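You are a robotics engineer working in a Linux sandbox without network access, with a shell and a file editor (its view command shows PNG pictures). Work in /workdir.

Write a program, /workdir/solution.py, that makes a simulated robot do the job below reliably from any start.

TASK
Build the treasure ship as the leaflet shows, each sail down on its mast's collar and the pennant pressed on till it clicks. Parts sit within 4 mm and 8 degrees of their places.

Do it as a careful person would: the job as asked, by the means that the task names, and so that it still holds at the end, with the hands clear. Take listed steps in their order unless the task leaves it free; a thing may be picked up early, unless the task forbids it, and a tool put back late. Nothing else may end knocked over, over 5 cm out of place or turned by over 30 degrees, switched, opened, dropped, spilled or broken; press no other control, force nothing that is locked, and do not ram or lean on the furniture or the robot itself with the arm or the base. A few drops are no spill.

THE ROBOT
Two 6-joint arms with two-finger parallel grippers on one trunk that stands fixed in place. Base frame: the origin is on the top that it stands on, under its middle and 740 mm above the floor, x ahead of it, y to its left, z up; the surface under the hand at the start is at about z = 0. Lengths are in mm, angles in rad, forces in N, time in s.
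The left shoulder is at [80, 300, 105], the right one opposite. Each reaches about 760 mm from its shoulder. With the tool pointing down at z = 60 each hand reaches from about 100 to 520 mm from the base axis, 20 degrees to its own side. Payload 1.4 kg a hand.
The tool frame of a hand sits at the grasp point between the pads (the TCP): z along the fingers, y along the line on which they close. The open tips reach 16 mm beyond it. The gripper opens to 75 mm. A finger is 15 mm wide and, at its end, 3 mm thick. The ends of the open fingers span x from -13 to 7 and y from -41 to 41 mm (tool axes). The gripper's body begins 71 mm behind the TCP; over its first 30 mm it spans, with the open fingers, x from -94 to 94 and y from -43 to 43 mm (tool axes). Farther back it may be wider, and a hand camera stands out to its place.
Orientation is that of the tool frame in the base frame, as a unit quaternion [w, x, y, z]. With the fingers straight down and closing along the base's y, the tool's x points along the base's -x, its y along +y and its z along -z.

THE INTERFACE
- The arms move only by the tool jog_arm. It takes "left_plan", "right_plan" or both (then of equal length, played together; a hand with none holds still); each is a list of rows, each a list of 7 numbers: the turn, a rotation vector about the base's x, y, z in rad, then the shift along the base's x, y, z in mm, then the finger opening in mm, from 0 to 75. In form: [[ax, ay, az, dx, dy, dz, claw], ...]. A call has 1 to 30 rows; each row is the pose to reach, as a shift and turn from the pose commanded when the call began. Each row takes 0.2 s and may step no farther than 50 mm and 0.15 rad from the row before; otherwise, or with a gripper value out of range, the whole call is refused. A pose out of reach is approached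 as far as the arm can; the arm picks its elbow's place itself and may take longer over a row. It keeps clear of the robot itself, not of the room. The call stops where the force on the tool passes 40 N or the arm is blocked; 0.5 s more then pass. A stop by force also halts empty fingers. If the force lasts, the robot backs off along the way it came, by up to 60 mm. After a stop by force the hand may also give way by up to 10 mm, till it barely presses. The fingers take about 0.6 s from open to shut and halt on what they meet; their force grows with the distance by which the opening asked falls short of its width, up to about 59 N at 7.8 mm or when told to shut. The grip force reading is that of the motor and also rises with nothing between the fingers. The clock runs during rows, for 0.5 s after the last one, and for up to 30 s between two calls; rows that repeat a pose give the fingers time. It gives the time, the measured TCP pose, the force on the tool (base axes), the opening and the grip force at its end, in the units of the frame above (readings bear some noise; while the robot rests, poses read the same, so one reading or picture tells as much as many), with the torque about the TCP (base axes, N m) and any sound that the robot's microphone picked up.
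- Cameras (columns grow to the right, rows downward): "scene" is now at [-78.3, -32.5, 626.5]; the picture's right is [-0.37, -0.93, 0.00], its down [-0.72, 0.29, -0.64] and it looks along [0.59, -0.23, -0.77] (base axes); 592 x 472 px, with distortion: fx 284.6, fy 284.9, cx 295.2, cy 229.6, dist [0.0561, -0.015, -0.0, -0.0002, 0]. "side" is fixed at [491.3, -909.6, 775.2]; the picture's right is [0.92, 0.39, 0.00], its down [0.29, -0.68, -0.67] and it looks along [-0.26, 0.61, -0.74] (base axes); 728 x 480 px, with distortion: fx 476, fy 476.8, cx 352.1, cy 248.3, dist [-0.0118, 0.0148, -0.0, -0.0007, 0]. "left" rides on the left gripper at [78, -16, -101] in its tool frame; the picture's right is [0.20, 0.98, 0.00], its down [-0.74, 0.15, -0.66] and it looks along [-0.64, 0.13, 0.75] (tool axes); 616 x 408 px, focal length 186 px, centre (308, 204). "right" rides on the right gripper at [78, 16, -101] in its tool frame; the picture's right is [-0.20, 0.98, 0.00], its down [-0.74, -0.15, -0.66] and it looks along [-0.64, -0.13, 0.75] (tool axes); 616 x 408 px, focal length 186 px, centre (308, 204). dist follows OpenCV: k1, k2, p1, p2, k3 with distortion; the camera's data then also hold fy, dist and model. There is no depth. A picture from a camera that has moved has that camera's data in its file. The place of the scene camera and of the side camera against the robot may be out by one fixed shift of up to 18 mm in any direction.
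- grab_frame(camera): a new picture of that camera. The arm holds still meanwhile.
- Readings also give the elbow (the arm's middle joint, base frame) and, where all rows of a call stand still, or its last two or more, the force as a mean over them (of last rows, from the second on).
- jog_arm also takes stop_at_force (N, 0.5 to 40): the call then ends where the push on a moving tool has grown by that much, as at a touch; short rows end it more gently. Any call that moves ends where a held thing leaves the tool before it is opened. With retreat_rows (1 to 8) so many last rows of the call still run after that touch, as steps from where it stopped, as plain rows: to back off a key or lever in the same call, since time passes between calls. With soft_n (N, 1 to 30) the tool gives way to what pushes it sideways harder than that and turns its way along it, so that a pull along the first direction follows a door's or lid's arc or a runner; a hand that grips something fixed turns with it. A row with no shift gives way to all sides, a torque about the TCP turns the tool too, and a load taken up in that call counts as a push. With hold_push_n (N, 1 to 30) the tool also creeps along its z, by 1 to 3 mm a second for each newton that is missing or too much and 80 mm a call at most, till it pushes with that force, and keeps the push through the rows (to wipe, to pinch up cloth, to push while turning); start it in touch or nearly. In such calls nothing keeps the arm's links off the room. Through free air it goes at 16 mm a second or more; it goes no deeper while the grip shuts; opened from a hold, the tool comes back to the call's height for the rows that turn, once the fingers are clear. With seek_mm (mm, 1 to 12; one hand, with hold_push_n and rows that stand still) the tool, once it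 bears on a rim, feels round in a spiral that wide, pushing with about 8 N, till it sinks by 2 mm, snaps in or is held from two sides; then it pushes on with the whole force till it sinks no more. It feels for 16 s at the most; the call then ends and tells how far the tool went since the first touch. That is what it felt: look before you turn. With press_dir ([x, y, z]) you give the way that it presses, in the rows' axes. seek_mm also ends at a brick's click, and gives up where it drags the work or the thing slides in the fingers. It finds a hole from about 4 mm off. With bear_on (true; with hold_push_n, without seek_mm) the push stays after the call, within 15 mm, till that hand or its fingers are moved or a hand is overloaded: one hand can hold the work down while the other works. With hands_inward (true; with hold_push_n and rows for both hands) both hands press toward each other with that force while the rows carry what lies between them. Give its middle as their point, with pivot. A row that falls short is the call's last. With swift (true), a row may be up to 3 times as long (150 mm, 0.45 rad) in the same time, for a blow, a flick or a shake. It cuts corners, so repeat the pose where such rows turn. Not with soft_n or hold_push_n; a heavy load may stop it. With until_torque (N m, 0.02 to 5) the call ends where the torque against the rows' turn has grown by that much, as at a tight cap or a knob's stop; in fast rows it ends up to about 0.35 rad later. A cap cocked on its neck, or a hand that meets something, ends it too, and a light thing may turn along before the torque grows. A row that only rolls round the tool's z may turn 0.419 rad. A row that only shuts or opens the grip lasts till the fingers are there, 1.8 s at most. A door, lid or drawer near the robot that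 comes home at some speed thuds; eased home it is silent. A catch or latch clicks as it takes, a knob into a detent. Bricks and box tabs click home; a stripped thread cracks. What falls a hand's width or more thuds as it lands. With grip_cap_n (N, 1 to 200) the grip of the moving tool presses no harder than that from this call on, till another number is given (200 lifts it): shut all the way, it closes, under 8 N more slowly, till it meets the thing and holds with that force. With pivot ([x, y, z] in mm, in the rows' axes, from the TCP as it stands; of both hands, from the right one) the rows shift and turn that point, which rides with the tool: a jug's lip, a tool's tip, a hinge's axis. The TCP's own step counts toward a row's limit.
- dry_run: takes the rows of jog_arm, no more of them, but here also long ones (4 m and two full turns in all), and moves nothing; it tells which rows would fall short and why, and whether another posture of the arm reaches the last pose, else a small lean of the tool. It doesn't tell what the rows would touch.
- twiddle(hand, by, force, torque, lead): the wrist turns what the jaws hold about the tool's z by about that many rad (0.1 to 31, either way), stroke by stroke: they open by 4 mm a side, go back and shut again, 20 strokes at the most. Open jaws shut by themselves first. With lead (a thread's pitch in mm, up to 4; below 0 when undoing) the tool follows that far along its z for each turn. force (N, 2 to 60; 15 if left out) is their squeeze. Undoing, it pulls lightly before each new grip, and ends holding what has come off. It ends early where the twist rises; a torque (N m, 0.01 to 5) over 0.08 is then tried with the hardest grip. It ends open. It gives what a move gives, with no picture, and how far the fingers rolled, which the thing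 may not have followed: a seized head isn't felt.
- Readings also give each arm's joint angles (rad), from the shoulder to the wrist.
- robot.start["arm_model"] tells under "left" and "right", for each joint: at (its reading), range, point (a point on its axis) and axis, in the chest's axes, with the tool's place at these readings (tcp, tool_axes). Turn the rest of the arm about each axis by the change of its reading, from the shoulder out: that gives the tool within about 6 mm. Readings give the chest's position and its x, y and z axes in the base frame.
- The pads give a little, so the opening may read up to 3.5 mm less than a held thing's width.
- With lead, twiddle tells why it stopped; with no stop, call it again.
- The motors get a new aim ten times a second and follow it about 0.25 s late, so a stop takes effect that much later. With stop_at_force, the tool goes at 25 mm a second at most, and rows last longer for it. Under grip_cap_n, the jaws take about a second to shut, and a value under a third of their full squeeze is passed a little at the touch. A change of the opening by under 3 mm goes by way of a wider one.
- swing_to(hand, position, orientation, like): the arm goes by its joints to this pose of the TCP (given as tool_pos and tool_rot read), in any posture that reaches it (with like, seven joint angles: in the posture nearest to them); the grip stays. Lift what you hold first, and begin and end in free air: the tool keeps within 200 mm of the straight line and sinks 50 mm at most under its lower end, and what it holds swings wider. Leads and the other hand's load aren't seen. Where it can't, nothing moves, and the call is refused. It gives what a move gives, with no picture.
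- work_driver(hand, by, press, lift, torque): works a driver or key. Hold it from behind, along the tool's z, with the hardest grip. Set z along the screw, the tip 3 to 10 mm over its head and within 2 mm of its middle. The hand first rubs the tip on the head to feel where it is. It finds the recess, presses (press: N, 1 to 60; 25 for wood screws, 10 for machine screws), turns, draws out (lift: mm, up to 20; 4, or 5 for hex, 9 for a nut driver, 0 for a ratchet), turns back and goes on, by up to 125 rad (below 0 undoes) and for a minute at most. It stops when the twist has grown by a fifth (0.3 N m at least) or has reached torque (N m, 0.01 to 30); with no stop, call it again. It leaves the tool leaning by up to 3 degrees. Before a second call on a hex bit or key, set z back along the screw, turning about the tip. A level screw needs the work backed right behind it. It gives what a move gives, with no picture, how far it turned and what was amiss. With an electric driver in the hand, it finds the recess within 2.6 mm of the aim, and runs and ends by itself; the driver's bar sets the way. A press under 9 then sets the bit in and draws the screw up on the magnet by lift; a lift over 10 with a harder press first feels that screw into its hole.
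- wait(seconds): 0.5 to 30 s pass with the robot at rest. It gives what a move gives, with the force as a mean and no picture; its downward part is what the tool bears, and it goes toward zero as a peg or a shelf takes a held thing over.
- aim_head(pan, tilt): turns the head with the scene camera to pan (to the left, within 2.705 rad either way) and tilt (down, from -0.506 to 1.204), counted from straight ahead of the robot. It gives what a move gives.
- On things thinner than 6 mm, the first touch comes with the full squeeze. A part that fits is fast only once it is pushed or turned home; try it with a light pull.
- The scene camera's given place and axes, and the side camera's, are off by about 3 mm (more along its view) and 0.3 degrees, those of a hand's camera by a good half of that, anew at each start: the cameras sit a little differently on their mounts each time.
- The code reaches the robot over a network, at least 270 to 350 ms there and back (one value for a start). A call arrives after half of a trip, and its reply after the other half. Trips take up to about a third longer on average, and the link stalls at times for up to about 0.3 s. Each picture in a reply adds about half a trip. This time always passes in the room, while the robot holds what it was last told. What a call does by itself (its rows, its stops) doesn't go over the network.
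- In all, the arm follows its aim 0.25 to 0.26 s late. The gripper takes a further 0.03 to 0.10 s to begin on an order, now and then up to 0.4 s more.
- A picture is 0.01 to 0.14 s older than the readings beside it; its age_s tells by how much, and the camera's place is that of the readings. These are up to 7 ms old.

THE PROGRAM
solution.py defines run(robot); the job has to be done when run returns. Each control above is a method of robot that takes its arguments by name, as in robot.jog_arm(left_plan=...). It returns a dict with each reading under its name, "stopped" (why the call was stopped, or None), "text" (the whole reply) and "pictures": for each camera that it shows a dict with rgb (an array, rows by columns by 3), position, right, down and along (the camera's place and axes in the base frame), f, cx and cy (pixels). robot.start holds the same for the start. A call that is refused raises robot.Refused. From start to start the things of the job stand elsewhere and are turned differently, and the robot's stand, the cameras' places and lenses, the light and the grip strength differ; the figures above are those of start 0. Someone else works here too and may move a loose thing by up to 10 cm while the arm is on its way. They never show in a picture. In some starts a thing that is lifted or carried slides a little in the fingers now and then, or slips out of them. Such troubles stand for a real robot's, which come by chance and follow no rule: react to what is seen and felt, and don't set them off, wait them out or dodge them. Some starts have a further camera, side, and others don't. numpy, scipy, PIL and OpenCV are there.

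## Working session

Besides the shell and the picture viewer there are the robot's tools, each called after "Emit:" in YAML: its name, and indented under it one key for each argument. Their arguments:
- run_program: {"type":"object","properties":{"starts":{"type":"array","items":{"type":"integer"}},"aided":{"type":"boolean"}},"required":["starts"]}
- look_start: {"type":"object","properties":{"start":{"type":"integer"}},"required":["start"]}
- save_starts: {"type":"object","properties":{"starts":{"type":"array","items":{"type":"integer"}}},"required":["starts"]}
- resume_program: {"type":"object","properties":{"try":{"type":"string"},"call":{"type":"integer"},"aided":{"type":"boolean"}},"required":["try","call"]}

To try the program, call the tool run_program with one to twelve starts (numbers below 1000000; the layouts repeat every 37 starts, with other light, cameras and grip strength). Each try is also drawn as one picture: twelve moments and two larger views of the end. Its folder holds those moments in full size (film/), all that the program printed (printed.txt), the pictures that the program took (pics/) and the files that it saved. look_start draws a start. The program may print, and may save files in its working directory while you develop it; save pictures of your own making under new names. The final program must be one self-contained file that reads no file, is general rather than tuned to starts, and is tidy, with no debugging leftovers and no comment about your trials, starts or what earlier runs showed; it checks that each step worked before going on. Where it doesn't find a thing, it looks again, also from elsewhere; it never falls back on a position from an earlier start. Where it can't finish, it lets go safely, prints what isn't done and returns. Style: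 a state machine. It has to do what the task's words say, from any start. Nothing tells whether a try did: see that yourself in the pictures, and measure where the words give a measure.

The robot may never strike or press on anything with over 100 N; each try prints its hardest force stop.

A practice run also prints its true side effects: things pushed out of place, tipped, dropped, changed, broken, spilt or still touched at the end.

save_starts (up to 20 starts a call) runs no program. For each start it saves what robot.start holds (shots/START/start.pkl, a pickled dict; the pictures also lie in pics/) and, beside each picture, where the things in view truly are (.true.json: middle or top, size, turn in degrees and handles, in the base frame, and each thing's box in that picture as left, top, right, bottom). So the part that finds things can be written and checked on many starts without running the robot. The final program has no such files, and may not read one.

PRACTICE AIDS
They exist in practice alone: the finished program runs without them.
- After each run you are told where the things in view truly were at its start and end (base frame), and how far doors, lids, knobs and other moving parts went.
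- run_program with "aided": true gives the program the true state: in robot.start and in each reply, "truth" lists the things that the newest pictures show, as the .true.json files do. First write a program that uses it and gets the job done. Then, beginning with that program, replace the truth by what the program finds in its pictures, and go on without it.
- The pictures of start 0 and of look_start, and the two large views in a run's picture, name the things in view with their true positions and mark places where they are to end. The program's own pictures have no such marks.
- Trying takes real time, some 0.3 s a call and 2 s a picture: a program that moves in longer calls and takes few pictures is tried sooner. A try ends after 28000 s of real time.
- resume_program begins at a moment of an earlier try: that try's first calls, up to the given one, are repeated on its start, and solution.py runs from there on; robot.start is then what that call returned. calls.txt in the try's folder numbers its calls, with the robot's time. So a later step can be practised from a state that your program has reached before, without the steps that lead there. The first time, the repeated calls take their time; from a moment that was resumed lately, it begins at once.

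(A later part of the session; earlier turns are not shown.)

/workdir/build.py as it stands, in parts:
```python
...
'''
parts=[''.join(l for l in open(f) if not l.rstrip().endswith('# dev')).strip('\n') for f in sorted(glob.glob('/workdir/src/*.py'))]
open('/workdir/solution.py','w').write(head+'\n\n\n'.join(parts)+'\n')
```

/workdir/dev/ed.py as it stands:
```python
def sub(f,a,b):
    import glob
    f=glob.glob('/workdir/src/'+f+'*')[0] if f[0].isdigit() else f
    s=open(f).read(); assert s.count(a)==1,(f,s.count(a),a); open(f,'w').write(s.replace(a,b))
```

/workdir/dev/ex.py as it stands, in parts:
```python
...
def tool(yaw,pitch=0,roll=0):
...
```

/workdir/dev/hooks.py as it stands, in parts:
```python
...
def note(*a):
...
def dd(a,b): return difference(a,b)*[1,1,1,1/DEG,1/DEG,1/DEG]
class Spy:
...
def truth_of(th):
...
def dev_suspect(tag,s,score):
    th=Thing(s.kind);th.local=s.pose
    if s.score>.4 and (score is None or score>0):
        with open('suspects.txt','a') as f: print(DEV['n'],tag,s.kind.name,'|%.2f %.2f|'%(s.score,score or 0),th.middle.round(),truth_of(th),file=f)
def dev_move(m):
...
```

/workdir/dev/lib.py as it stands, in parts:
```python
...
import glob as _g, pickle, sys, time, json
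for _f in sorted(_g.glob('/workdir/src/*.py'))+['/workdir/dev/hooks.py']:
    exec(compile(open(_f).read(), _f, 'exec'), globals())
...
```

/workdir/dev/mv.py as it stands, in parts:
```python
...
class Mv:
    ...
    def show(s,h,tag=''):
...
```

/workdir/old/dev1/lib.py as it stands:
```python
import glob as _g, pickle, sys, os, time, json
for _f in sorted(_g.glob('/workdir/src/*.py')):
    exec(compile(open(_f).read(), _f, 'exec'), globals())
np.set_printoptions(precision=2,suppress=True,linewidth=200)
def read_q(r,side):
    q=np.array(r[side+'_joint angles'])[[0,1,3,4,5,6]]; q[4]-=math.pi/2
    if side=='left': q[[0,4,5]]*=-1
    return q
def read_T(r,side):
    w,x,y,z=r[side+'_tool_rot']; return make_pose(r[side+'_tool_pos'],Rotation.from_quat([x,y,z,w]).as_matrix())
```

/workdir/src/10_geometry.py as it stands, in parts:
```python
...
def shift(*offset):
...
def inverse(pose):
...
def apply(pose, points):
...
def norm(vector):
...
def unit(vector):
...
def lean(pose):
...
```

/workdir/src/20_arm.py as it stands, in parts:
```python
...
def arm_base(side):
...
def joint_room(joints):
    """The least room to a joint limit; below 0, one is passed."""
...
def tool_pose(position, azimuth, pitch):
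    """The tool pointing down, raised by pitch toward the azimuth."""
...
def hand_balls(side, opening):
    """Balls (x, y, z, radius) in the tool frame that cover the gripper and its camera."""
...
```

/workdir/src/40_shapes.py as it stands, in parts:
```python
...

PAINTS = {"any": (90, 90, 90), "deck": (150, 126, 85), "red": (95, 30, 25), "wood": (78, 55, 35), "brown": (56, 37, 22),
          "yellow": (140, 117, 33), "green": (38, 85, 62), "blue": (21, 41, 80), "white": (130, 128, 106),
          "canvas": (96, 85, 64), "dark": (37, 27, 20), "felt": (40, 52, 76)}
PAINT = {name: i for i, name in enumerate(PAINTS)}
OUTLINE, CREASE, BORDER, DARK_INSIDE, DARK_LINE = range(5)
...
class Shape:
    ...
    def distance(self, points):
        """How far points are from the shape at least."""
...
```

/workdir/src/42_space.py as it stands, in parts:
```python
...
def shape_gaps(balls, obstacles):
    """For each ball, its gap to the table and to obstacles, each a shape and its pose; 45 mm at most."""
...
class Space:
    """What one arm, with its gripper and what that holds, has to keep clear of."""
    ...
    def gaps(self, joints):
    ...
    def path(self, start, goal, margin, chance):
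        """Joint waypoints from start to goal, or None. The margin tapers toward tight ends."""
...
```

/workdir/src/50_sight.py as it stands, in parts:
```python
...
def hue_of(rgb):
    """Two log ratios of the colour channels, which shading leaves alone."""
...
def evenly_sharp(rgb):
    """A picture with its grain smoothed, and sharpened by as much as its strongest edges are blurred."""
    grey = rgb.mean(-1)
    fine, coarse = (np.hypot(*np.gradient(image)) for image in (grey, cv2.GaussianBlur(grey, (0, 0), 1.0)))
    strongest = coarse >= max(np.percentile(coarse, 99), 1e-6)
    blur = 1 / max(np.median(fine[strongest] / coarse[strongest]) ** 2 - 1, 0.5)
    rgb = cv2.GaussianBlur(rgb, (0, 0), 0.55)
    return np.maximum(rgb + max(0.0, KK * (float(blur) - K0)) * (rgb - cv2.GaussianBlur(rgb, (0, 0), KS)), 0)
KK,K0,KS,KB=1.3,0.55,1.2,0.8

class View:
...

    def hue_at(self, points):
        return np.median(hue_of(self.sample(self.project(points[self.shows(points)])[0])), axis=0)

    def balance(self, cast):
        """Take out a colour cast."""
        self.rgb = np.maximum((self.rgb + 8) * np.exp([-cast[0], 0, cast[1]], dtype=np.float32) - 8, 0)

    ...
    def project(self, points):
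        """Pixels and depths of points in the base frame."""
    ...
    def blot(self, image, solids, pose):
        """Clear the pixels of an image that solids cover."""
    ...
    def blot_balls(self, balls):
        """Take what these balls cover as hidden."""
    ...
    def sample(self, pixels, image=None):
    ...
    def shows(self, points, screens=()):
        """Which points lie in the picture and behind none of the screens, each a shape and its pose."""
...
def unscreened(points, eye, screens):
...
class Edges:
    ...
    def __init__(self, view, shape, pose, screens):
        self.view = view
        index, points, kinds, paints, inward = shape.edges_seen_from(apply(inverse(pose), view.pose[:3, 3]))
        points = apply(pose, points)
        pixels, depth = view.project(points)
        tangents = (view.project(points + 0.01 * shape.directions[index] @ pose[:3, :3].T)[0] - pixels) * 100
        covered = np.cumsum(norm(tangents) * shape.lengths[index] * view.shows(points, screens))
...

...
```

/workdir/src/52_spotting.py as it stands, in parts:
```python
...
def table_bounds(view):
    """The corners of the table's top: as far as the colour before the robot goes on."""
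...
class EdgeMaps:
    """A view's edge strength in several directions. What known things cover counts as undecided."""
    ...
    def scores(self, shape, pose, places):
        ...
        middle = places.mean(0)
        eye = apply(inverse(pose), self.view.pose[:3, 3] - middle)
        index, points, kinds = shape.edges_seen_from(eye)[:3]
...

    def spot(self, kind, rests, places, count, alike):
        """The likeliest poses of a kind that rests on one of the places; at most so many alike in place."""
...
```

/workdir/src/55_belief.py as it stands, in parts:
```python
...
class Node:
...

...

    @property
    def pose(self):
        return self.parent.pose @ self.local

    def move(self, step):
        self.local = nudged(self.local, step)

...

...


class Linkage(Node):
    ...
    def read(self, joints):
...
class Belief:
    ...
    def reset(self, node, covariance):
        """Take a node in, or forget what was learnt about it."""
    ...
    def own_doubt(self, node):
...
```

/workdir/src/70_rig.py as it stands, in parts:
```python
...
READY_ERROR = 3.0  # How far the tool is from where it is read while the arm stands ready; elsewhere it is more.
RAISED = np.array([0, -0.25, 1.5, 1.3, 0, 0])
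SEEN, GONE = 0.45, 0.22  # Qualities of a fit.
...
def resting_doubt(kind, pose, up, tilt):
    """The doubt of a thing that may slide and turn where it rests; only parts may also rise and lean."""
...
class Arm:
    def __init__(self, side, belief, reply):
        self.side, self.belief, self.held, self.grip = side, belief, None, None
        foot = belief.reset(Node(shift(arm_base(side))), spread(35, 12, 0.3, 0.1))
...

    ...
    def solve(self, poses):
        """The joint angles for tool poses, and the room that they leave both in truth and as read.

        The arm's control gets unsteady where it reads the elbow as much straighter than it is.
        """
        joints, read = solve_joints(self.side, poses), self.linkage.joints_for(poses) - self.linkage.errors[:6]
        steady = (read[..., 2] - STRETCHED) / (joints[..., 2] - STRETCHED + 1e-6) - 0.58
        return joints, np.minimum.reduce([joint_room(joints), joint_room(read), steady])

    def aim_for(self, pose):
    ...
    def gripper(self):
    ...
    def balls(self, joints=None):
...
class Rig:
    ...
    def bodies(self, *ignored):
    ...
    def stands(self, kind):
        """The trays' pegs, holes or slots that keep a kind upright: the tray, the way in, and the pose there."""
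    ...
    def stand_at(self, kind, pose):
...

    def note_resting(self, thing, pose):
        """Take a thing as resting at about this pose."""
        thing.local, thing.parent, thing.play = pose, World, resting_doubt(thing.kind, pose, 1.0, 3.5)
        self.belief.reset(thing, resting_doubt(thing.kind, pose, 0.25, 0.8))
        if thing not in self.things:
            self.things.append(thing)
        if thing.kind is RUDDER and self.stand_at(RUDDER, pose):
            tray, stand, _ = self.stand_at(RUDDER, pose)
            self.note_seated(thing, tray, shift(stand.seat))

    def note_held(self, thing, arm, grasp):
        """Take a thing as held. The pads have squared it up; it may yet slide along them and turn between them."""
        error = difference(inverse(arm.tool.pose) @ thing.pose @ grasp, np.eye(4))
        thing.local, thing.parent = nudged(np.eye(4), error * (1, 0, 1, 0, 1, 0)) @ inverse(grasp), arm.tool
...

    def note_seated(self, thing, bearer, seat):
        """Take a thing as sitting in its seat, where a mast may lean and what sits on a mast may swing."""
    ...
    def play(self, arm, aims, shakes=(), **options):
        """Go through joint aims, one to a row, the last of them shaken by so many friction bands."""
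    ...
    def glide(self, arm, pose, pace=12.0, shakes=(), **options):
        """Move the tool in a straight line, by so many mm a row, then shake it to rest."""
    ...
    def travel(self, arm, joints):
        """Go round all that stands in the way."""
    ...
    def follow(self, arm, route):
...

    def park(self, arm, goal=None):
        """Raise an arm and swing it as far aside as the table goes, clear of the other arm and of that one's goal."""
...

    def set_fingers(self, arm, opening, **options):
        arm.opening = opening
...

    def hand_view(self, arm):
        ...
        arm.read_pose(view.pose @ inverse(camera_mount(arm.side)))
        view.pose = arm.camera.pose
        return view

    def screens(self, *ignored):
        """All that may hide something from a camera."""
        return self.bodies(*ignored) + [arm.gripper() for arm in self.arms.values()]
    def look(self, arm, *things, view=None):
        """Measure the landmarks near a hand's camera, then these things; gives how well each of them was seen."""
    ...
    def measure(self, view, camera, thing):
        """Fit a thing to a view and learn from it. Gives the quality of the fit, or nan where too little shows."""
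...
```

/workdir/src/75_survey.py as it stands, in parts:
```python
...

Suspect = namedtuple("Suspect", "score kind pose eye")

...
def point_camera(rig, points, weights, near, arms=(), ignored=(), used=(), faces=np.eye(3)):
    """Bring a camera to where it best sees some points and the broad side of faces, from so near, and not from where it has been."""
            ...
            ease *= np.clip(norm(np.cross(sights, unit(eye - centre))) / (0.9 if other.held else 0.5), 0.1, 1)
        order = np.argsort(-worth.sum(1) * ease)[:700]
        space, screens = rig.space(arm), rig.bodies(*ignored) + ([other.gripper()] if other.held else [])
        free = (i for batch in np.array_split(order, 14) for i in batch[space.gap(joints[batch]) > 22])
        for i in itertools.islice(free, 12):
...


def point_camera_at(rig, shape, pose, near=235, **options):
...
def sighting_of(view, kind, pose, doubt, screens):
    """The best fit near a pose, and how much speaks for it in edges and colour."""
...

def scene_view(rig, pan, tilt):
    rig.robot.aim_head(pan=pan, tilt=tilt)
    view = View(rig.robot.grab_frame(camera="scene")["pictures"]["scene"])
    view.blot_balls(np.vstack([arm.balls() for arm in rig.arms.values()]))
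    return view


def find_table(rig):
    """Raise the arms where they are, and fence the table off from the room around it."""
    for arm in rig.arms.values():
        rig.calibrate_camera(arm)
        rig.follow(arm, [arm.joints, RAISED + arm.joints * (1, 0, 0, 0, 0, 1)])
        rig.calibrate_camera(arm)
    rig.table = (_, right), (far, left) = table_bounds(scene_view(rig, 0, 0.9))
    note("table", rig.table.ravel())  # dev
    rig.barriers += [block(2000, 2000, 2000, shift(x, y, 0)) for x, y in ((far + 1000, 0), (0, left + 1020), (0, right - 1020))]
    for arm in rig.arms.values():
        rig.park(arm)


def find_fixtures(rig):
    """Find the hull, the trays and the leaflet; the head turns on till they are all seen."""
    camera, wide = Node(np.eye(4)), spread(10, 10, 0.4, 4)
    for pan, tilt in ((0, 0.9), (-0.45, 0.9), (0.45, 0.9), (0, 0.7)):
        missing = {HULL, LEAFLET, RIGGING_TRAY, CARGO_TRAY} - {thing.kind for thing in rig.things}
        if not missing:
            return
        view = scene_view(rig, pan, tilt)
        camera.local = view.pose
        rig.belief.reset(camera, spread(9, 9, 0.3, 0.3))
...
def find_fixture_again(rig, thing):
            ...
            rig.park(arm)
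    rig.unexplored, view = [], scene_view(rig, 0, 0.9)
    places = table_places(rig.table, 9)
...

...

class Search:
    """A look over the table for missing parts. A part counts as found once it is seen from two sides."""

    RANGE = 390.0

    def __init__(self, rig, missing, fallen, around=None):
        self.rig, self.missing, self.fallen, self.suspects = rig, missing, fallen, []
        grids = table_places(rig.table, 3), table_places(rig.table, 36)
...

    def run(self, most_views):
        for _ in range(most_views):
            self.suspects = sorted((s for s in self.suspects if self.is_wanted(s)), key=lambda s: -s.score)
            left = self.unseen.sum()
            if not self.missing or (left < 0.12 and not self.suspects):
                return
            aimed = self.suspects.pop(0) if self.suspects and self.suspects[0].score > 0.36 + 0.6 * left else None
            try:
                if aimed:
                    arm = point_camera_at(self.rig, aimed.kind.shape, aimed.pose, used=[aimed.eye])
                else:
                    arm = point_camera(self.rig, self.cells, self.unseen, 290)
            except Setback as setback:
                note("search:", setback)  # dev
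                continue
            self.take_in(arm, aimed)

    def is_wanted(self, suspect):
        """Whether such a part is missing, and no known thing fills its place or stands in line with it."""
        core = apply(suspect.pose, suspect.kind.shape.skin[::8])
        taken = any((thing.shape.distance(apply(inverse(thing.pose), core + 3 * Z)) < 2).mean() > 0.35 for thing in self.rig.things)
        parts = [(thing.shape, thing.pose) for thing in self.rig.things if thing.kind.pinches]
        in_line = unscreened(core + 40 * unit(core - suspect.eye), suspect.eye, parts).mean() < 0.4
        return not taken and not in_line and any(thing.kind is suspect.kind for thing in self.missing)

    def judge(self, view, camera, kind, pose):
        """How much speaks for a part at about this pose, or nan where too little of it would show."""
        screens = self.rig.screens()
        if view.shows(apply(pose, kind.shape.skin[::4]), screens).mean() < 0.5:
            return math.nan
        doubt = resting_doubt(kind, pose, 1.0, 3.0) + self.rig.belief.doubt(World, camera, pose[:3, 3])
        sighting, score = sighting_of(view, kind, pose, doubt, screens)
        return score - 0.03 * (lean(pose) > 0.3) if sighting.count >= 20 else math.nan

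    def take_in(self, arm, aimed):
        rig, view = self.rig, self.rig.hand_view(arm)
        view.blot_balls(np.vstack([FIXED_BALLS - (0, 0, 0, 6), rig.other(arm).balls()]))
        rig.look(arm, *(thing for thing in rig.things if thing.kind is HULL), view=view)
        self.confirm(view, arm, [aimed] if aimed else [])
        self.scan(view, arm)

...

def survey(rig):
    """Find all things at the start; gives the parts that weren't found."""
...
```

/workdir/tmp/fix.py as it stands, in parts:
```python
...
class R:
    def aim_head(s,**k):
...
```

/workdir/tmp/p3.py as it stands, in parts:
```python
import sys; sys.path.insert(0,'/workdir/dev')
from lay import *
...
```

View /workdir/tmp/a.png

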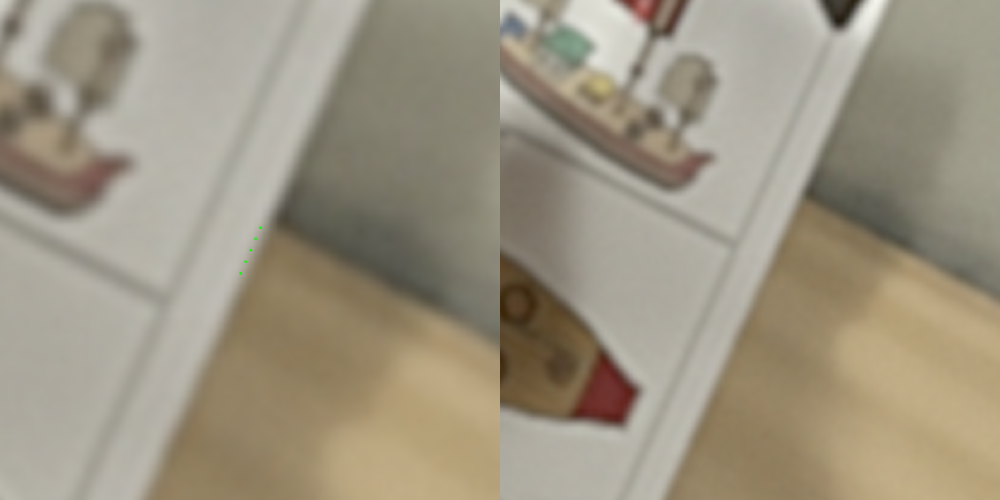

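```bash
cd /workdir/tmp; sed -n 110,160p ../src/55_belief.py; cat > e.py <<'E'
import sys,math; sys.path.insert(0,'/workdir/dev')
from ed import sub
import numpy as np
def cut(f,a,b,new):
    import glob;p=glob.glob(f'/workdir/src/{f}*')[0];s=open(p).read();i=s.index(a);j=s.index(b,i) if b else len(s);open(p,'w').write(s[:i]+new+s[j:])
NEW={'any':(0,0,90),'deck':(.16,.325,126),'red':(.92,.24,33),'wood':(.29,.35,55),'brown':(.38,.41,37),'yellow':(.175,1.02,117),'green':(-.62,.2,85),'blue':(-.38,-.6,41),'white':(.03,.12,128),'canvas':(.10,.255,85),'dark':(.2,.225,27),'felt':(-.18,-.31,52),'steel':(-.097,-.197,70)}
P=['"%s": (%d, %d, %d)'%(k,round((g+8)*math.exp(a)-8),g,round((g+8)*math.exp(-b)-8)) for k,(a,b,g) in NEW.items()]
cut('40','PAINTS = {','PAINT = {','PAINTS = {'+', '.join(P[:5])+',\n          '+', '.join(P[5:9])+',\n          '+', '.join(P[9:])+'}\n')
sub('50','max(0.0, KK * (float(blur) - K0)) * (rgb - cv2.GaussianBlur(rgb, (0, 0), KS)), 0)\nKK,K0,KS,KB=1.3,0.55,1.2,0.8','max(0.0, 2 * float(blur) - 1) * (rgb - cv2.GaussianBlur(rgb, (0, 0), 1.0)), 0)')
cut('50','    def hue_at(','    def balance','''    def cast_at(self, points, paint):
        """How far the hue at some points is off that of their paint."""
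        shown = points[self.shows(points)]
        return np.median(hue_of(self.sample(self.project(shown)[0])), axis=0) - PAINT_HUES[PAINT[paint]] if len(shown) else np.zeros(2)

''')
sub('70','self.side, self.belief, self.held, self.grip = side, belief, None, None','self.side, self.belief, self.held, self.grip, self.casts = side, belief, None, None, []')
sub('70','''        view.pose = arm.camera.pose
        return view
''','''        view.pose = arm.camera.pose
        arm.casts.append(0.8 * view.cast_at(apply(arm.tool.pose, arm.gripper()[0].skin), "any"))
        view.balance(np.median(arm.casts, axis=0))
        return view
''')
sub('75','''    view.blot_balls(np.vstack([arm.balls() for arm in rig.arms.values()]))
    return view''','''    view.blot_balls(np.vstack([arm.balls() for arm in rig.arms.values()]))
    view.balance(view.cast_at(np.linspace(HEAD_BALLS[1, :3], HEAD_BALLS[8, :3], 60), "steel"))
    return view''')
# the wrist keeps off the shoulder's axis
sub('70','''        The arm's control gets unsteady where it reads the elbow as much straighter than it is.
''','''        The arm's control gets unsteady where it reads the elbow as much straighter than it is, and with the wrist over the foot.
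''')
sub('70','''        return joints, np.minimum.reduce([joint_room(joints), joint_room(read), steady])''','''        outward = norm((poses @ inverse(TOOL))[..., :2, 3] - arm_base(self.side)[:2]) / 150 - 0.4
        return joints, np.minimum.reduce([joint_room(joints), joint_room(read), steady, outward])''')
cut('70','    def park(self','    def set_fingers','''    def park(self, arm, goal=None, widest=1.3):
        """Raise an arm and swing it as far aside as the table goes, clear of the other arm and of that one's goal."""
        swings, other = np.outer(np.linspace(widest, 0.1, 9), np.eye(6)[0] * SIDES[arm.side]), self.other(arm)
        postures, hand = np.vstack([RAISED + swings, FOLDED + swings]), np.vstack([hand_balls(arm.side, WIDE_OPEN), arm.hand()])
        to_room = np.minimum(Space(arm, hand, self.barriers).gap(postures), 25)
        to_other = np.minimum(Space(arm, hand, [], np.vstack([other.balls(), other.balls(goal)]) + (0, 0, 0, 40)).gaps(postures), 25)
        parked = postures[(to_room + to_other.mean(1) + 0.1 * to_other.min(1)).argmax()]
        if np.abs(arm.joints - parked).max() > 0.15:
            self.travel(arm, parked)

''')
sub('70','RAISED = np.array([0, -0.25, 1.5, 1.3, 0, 0])','RAISED, FOLDED = np.array([0, -0.25, 1.5, 1.3, 0, 0]), np.array([0, -0.45, 1.33, 1.3, 0, 0])')
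# resting
cut('70','    def note_resting','    def note_held','''    def note_resting(self, thing, pose):
        """Take a thing as resting at about this pose. Beside a rim, a part may lean on that or stand on either side of it."""
        thing.local, thing.parent, thing.play = pose, World, resting_doubt(thing.kind, pose, 1.0, 3.5)
        stand, skin = self.stand_at(thing.kind, pose), np.maximum(apply(pose, thing.shape.skin), (-np.inf, -np.inf, TRAY_FLOOR + 6))
        propped = not stand and shape_gaps(np.insert(skin, 3, 0, axis=1), self.bodies(thing)).min() < 5
        self.belief.reset(thing, resting_doubt(thing.kind, pose, *((4.5, 5.0) if propped else (0.25, 0.8))))
        if thing not in self.things:
            self.things.append(thing)
        if stand and thing.kind is RUDDER:
            self.note_seated(thing, stand[0], shift(stand[1].seat))
            thing.play = 0.02 * thing.play

''')
sub('75','''    for pan, tilt in ((0, 0.9), (-0.45, 0.9), (0.45, 0.9), (0, 0.7)):
''','''    for widest, pan in itertools.product((1.3, 0.1, 0.6), (0, -0.45, 0.45)):
''')
sub('75','''        view = scene_view(rig, pan, tilt)
''','''        for arm in rig.arms.values():
            rig.park(arm, widest=widest)
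        view = scene_view(rig, pan)
''')
sub('75','the head turns on till they are all seen','the head and the arms turn till they are all seen')
sub('75','''def scene_view(rig, pan, tilt):
    rig.robot.aim_head(pan=pan, tilt=tilt)''','''def scene_view(rig, pan=0.0):
    rig.robot.aim_head(pan=pan, tilt=0.9)''')
sub('75','table_bounds(scene_view(rig, 0, 0.9))','table_bounds(scene_view(rig))')
sub('75','[], scene_view(rig, 0, 0.9)','[], scene_view(rig)')
sub('75',''' (0, right - 1020))]
    for arm in rig.arms.values():
        rig.park(arm)
''',''' (0, right - 1020))]
''')
sub('75','''        order = np.argsort(-worth.sum(1) * ease)[:700]''','''        order = np.argsort(-worth.sum(1) * ease)[:3000]''')
sub('75','np.array_split(order, 14)','np.array_split(order, 60)')
sub('75','Suspect = namedtuple("Suspect", "score kind pose eye")','Suspect = namedtuple("Suspect", "odds kind pose views")')
cut('75','class Search','        self.rig, self.missing','''class Search:
    """A look over the table for missing parts. A part counts as found once views from several sides speak for it."""

    RANGE, EVEN, WORTH_A_LOOK, SURE = 390.0, 0.42, 0.07, 0.33  # EVEN is the score of a fit that speaks neither way.

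    def __init__(self, rig, missing, fallen, around=None):
''')
cut('75','    def run(self, most_views)','def survey','''    def run(self, most_views):
        for _ in range(most_views):
            self.suspects = sorted((s for s in self.suspects if self.is_wanted(s)), key=lambda s: -s.odds)
            left = self.unseen.sum()
            if not self.missing or (left < 0.12 and not self.suspects):
                return
            aimed = self.suspects.pop(0) if self.suspects and self.suspects[0].odds > 0.6 * left - 0.06 else None
            try:
                self.take_in(self.face(aimed) if aimed else point_camera(self.rig, self.cells, self.unseen, 290), aimed)
            except Setback as setback:
                note("search:", setback)  # dev
                continue

    def face(self, suspect, **options):
        return point_camera_at(self.rig, suspect.kind.shape, suspect.pose, used=[view.eye for view in suspect.views], **options)

    def is_wanted(self, suspect):
        """Whether such a part is missing, and no known thing fills its place or stands in line with it."""
        core, eye = apply(suspect.pose, suspect.kind.shape.skin[::8]), suspect.views[0].eye
        taken = any((thing.shape.distance(apply(inverse(thing.pose), core + 3 * Z)) < 2).mean() > 0.35 for thing in self.rig.things)
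        parts = [(thing.shape, thing.pose) for thing in self.rig.things if thing.kind.pinches]
        in_line = unscreened(core + 40 * unit(core - eye), eye, parts).mean() < 0.4
        return not taken and not in_line and any(thing.kind is suspect.kind for thing in self.missing)

    def judge(self, view, camera, kind, pose):
        """How much a view speaks for a part at about this pose; 0 where too little of it would show."""
        screens, skin = self.rig.bodies(), kind.shape.skin[::4]
        if view.shows(apply(pose, skin), screens).mean() < 0.5:
            return 0.0
        doubt = resting_doubt(kind, pose, 1.0, 3.0) + self.rig.belief.doubt(World, camera, pose[:3, 3])
        sighting, score = sighting_of(view, kind, pose, doubt, screens)
        if sighting.count < 20 or view.shows(apply(sighting.pose, skin), screens).mean() < 0.5:
            return 0.0
        return score - self.EVEN - 0.03 * (lean(pose) > 0.3)

    def take_in(self, arm, aimed):
        rig, view = self.rig, self.rig.hand_view(arm)
        view.blot_balls(np.vstack([FIXED_BALLS - (0, 0, 0, 6), rig.other(arm).balls()]))
        view.blot(view.clear, arm.gripper()[0].solids, arm.tool.pose)
        rig.look(arm, *(thing for thing in rig.things if thing.kind is HULL), view=view)
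        found = {self.accept(suspect, arm): suspect for suspect in self.confirm(view, arm, aimed) if self.is_wanted(suspect)}
        self.scan(view, arm)
        for thing, suspect in found.items():
            if rig.belief.own_doubt(thing)[2, 2] > 1:
                rig.look(self.face(suspect._replace(views=[view]), ignored=[thing]), thing)

    def confirm(self, view, arm, aimed):
        """Weigh the suspects that a view shows from a new side; gives those that are sure now, the surest first."""
        waiting, sure = [], []
        for suspect in [aimed] * bool(aimed) + self.suspects:
            middle = apply(suspect.pose, suspect.kind.shape.middle)
            fresh = all(norm(unit(middle - view.eye) - unit(middle - earlier.eye)) > 0.3 for earlier in suspect.views)
            shown = suspect is aimed or (fresh and norm(middle - view.eye) < self.RANGE)
            odds = self.judge(view, arm.camera, suspect.kind, suspect.pose) * (1 if fresh else 0.5) if shown else 0.0
            dev_suspect("again", suspect, odds)  # dev
            weighed = suspect._replace(odds=suspect.odds + odds, views=suspect.views + [view])
            if odds > self.WORTH_A_LOOK / 2 and weighed.odds > self.SURE:
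                sure.append(weighed)
            elif odds and weighed.odds > self.WORTH_A_LOOK * 0.7 * len(weighed.views) and odds > -self.WORTH_A_LOOK:
                waiting.append(weighed)
            elif not odds and suspect is not aimed:
                waiting.append(suspect)
        self.suspects = waiting
        return sorted(sure, key=lambda s: -s.odds)

    def accept(self, suspect, arm):
        """Take a suspect as found, resting in the way that best fits all views of it."""
        kind, view, poses = suspect.kind, suspect.views[-1], [suspect.pose]
        if not self.rig.stand_at(kind, suspect.pose):
            maps, apart = self.edge_maps(view), norm((self.places - apply(suspect.pose, kind.shape.middle))[:, :2])
            poses += [pose for rest in kind.rests for pose in maps.spot(kind, [rest], self.places[apart < kind.shape.radius], 3, 3)]
        thing = next(thing for thing in self.missing if thing.kind is kind)
        self.missing.remove(thing)
        self.rig.note_resting(thing, max(poses, key=lambda pose: sum(self.judge(seen, arm.camera, kind, pose) for seen in suspect.views)))
        self.rig.measure(view, arm.camera, thing)
        note("found", thing.kind.name, suspect.odds, len(suspect.views), truth_of(thing))  # dev
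        return thing

    def edge_maps(self, view):
        return EdgeMaps(view, [body for body in self.rig.bodies() if not (self.fallen and body[0] is HULL.shape)])

    def scan(self, view, arm):
        rig, maps, places = self.rig, self.edge_maps(view), self.places[norm(self.places - view.eye) < self.RANGE]
        for kind in dict.fromkeys(thing.kind for thing in self.missing):
            poses = [pose for _, _, pose in rig.stands(kind) if kind not in SAILS and norm(pose[:3, 3] - view.eye) < self.RANGE]
            rests = kind.rests[bool(poses):None if self.fallen else 1]
            poses += maps.spot(kind, rests, places, *((10, 5) if self.fallen else (5, 2)))
            suspects = [Suspect(self.judge(view, arm.camera, kind, pose), kind, pose, [view]) for pose in poses]
            self.suspects += [suspect for suspect in suspects if suspect.odds > self.WORTH_A_LOOK]
            for suspect in suspects: dev_suspect("spot", suspect, None)  # dev
        self.unseen *= 1 - 0.9 * view.shows(self.cells, rig.bodies()) * np.clip((self.RANGE + 20 - norm(self.cells - view.eye)) / 100, 0, 1)


''')
sub('50','''    def cast_at(''','''    @property
    def eye(self):
        return self.pose[:3, 3]

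    def cast_at(''')
import glob,re
for f in glob.glob('/workdir/src/*.py'):
    s=open(f).read();t=s.replace('view.pose[:3, 3]','view.eye').replace('self.view.pose[:3, 3]','self.view.eye')
    if t!=s: open(f,'w').write(t)
s=open('/workdir/dev/hooks.py').read()
s=s.replace("if s.score>.4 and (score is None or score>0)","if s.odds>0 and score!=0").replace("%(s.score,score or 0)","%(s.odds,score or 0)")
open('/workdir/dev/hooks.py','w').write(s)
open('/workdir/dev/ed.py','a').write('''
def cut(f,a,b,new):
    import glob;p=glob.glob(f'/workdir/src/{f}*')[0];s=open(p).read();i=s.index(a);j=s.index(b,i) if b else len(s);open(p,'w').write(s[:i]+new+s[j:])
''')
E
python e.py; grep -n "^PAINTS" -A2 ../src/40_shapes.py
```

```text
    def sensitivity(self, node, other, point):
        matrix = np.zeros((6, len(self.covariance)))
        for sign, chain in ((1, node), (-1, other)):
            for link, effect in chain.effects(point):
                matrix[:, self.slots[link]] += sign * effect
        return matrix

    def doubt(self, node, other, point=None):
        """The covariance of one node's pose against another's."""
        matrix = self.sensitivity(node, other, node.pose[:3, 3] if point is None else point)
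        return matrix @ self.covariance @ matrix.T

    def learn(self, node, other, doubt, pose, covariance):
        """Take in that a node, sought with some doubt against another, was found at a pose."""
        matrix = self.sensitivity(node, other, node.pose[:3, 3])
        gain = self.covariance @ matrix.T @ np.linalg.inv(doubt)
        step = difference(pose, node.pose)
        wanted = inverse(other.pose) @ nudged(node.pose, matrix @ gain @ step)
        for _ in range(2):
            for link, slot in self.slots.items():
                link.move(gain[slot] @ step)
            step = difference(other.pose @ wanted, node.pose)
        self.covariance -= gain @ (doubt - covariance) @ gain.T
        self.covariance = (self.covariance + self.covariance.T) / 2


def sighting_slack(eye, pose, shape):
    """How far one fit may be off, mostly along the line of sight."""
    middle = apply(pose, shape.middle)
    slack = spread(0.12, 0.12, 0.15 + 12 / shape.radius, 0.1 + 12 / shape.radius)
    slack[:3, :3] += np.outer(middle - eye, middle - eye) * (0.002 + 0.2 / np.median(shape.high - shape.low)) ** 2
    return about(middle, pose, slack)


class Evidence:
    """What the picture of a sighting tells by itself, trusted only so far."""

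    def __init__(self, sighting, pose, doubt, trust):
        known = np.linalg.inv(sighting.covariance)
        self.matrix, self.vector = trust * (known - np.linalg.inv(doubt)), trust * known @ difference(sighting.pose, pose)

    def weighed(self, doubt):
        """Given this doubt beforehand: the picture's log likelihood, the step that it calls for, and the doubt left."""
        left = np.linalg.inv(np.linalg.inv(doubt) + self.matrix)
        step = left @ self.vector
        return (step @ self.vector + np.linalg.slogdet(left)[1] - np.linalg.slogdet(doubt)[1]) / 2, step, left
5:PAINTS = {"any": (90, 90, 90), "deck": (149, 126, 89), "red": (95, 33, 24), "wood": (76, 55, 36), "brown": (58, 37, 22),
6-          "yellow": (141, 117, 37), "green": (42, 85, 68), "blue": (26, 41, 81), "white": (132, 128, 113),
7-          "canvas": (95, 85, 64), "dark": (35, 27, 20), "felt": (42, 52, 74), "steel": (63, 70, 87)}
```

```bash
cd /workdir; cat > solution.py <<'E'
import sys; sys.path.insert(0,'/workdir/dev')
from lib import *
def run(robot):
    rig=Rig(Spy(robot));R={}
    for side,s in SIDES.items():
        arm=rig.arms[side];rig.follow(arm,[arm.joints,RAISED+arm.joints*(1,0,0,0,0,1)])
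    rig.follow(rig.arms['right'],[rig.arms['right'].joints,RAISED+(-.5,0,0,0,0,0)])
    arm=rig.arms['left']
    for r,pitch,az in ((260,10,0),(330,20,0),(380,40,0),(400,50,20),(350,45,-30),(400,25,0)):
        p=tool_pose((60+r,300,250),az*DEG,pitch*DEG);j,room=arm.solve(p)
        if room<0.05: continue
        rig.follow(arm,[arm.joints,j])
        for mode in ('plain','ff.7','ff1.1','dither'):
            rig.glide(arm,p,7,SETTLE);t0=arm.tool.pose;q0=arm.aim
            q1=arm.aim_for(shift(0,0,-(9 if mode=='plain' else 6))@p);aims=np.linspace(q0,q1,4)[1:]
            if mode[0]=='f': rig.play(arm,aims+float(mode[2:])*np.abs(FRICTION_BAND)*np.tanh((q1-q0)/0.002))
            elif mode=='plain': rig.play(arm,aims)
            else: rig.play(arm,np.linspace(q0,q1,7)[1:],np.ones(6)*1.5)
            d=dd(arm.tool.pose,t0);R.setdefault(mode,[]).append(d[:3]);print(r,pitch,mode,d[:3],(q1-q0)*1e3 if mode=='plain' else '')
    for m,v in R.items(): print(m,norm(np.array(v)[:,:2]).mean(),np.array(v)[:,2].mean())
E
```

```text
(no output)
```

Emit:
run_program:
  starts: [47]
  aided: true

```text
start 47: the program ran to its end; ended at 72 s after 30 calls; force stops 0; side effects: none; picture: runs/020_start47/film.png
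truly, at the start (base frame, mm): ship hull middle [326.0, 48.0, 29.0], turned 122.0 degrees; short mast middle [410.0, -165.0, 81.0], turned -90.0 degrees; small sail middle [162.0, -279.0, 37.0], turned -105.0 degrees; tall mast middle [410.0, -235.0, 108.0], turned -90.0 degrees; large sail middle [331.0, -198.0, 58.0], turned -90.0 degrees; short mast middle [410.0, -305.0, 81.0], turned -90.0 degrees; small sail middle [257.0, -270.0, 45.0], turned 113.0 degrees; ship cabin middle [528.0, 512.0, 14.0], turned 110.0 degrees; cabin roof middle [162.0, 124.0, 13.0], turned -93.0 degrees; treasure chest middle [275.0, 437.0, 23.0], turned 120.0 degrees; barrel middle [321.0, 227.0, 15.0], turned -93.0 degrees; barrel middle [472.0, 336.0, 15.0], turned 80.0 degrees; rudder middle [395.0, 433.0, 36.0], turned -90.0 degrees; masthead pennant middle [461.0, -140.0, 13.0], turned -73.0 degrees; ship rigging tray middle [325.0, -235.0, 13.0], turned -90.0 degrees; ship cargo tray middle [325.0, 375.0, 12.0], turned -90.0 degrees
truly, at the end (base frame, mm): ship hull middle [326.0, 48.0, 29.0], turned 122.0 degrees; short mast middle [410.0, -165.0, 81.0], turned -90.0 degrees; small sail middle [162.0, -279.0, 37.0], turned -105.0 degrees; tall mast middle [410.0, -235.0, 108.0], turned -90.0 degrees; large sail middle [331.0, -198.0, 58.0], turned -90.0 degrees; short mast middle [410.0, -305.0, 81.0], turned -90.0 degrees; small sail middle [257.0, -270.0, 45.0], turned 113.0 degrees; ship cabin middle [528.0, 512.0, 14.0], turned 110.0 degrees; cabin roof middle [162.0, 124.0, 13.0], turned -93.0 degrees; treasure chest middle [275.0, 437.0, 23.0], turned 120.0 degrees; barrel middle [321.0, 227.0, 15.0], turned -93.0 degrees; barrel middle [472.0, 336.0, 15.0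], turned 80.0 degrees; rudder middle [395.0, 433.0, 36.0], turned -90.0 degrees; masthead pennant middle [461.0, -140.0, 13.0], turned -73.0 degrees; ship cargo tray middle [325.0, 375.0, 12.0], turned -90.0 degrees; ship rigging tray middle [325.0, -235.0, 13.0], turned -90.0 degrees
380 40 plain [  1.4  -0.4 -10.2] [  0.  -12.9  51.2 -38.3   0.    0. ]
380 40 ff.7 [-0.4  0.1 -5.8] 
380 40 ff1.1 [-1.9  0.1 -5.9] 
380 40 dither [-0.  -1.  -6.2] 
400 50 plain [  1.5   1.1 -10.2] [  0.   -9.4  46.1 -36.7   0.    0. ]
400 50 ff.7 [ 0.3 -0.4 -6. ] 
400 50 ff1.1 [-0.9  1.5 -4.8] 
400 50 dither [ 1.  -1.  -3.8] 
350 45 plain [-0.7  0.1 -9.3] [  0.  -11.8  48.5 -36.7   0.    0. ]
350 45 ff.7 [ 0.9 -0.5 -5.8] 
350 45 ff1.1 [-1.8  0.4 -6.3] 
350 45 dither [-0.9  0.4 -5.3] 
plain 1.3410787609387291 -9.899999999999997
ff.7 0.6472911922201403 -5.866666666666627
ff1.1 1.8319414063186426 -5.666666666666676
dither 1.1330331141842176 -5.099999999999976
```

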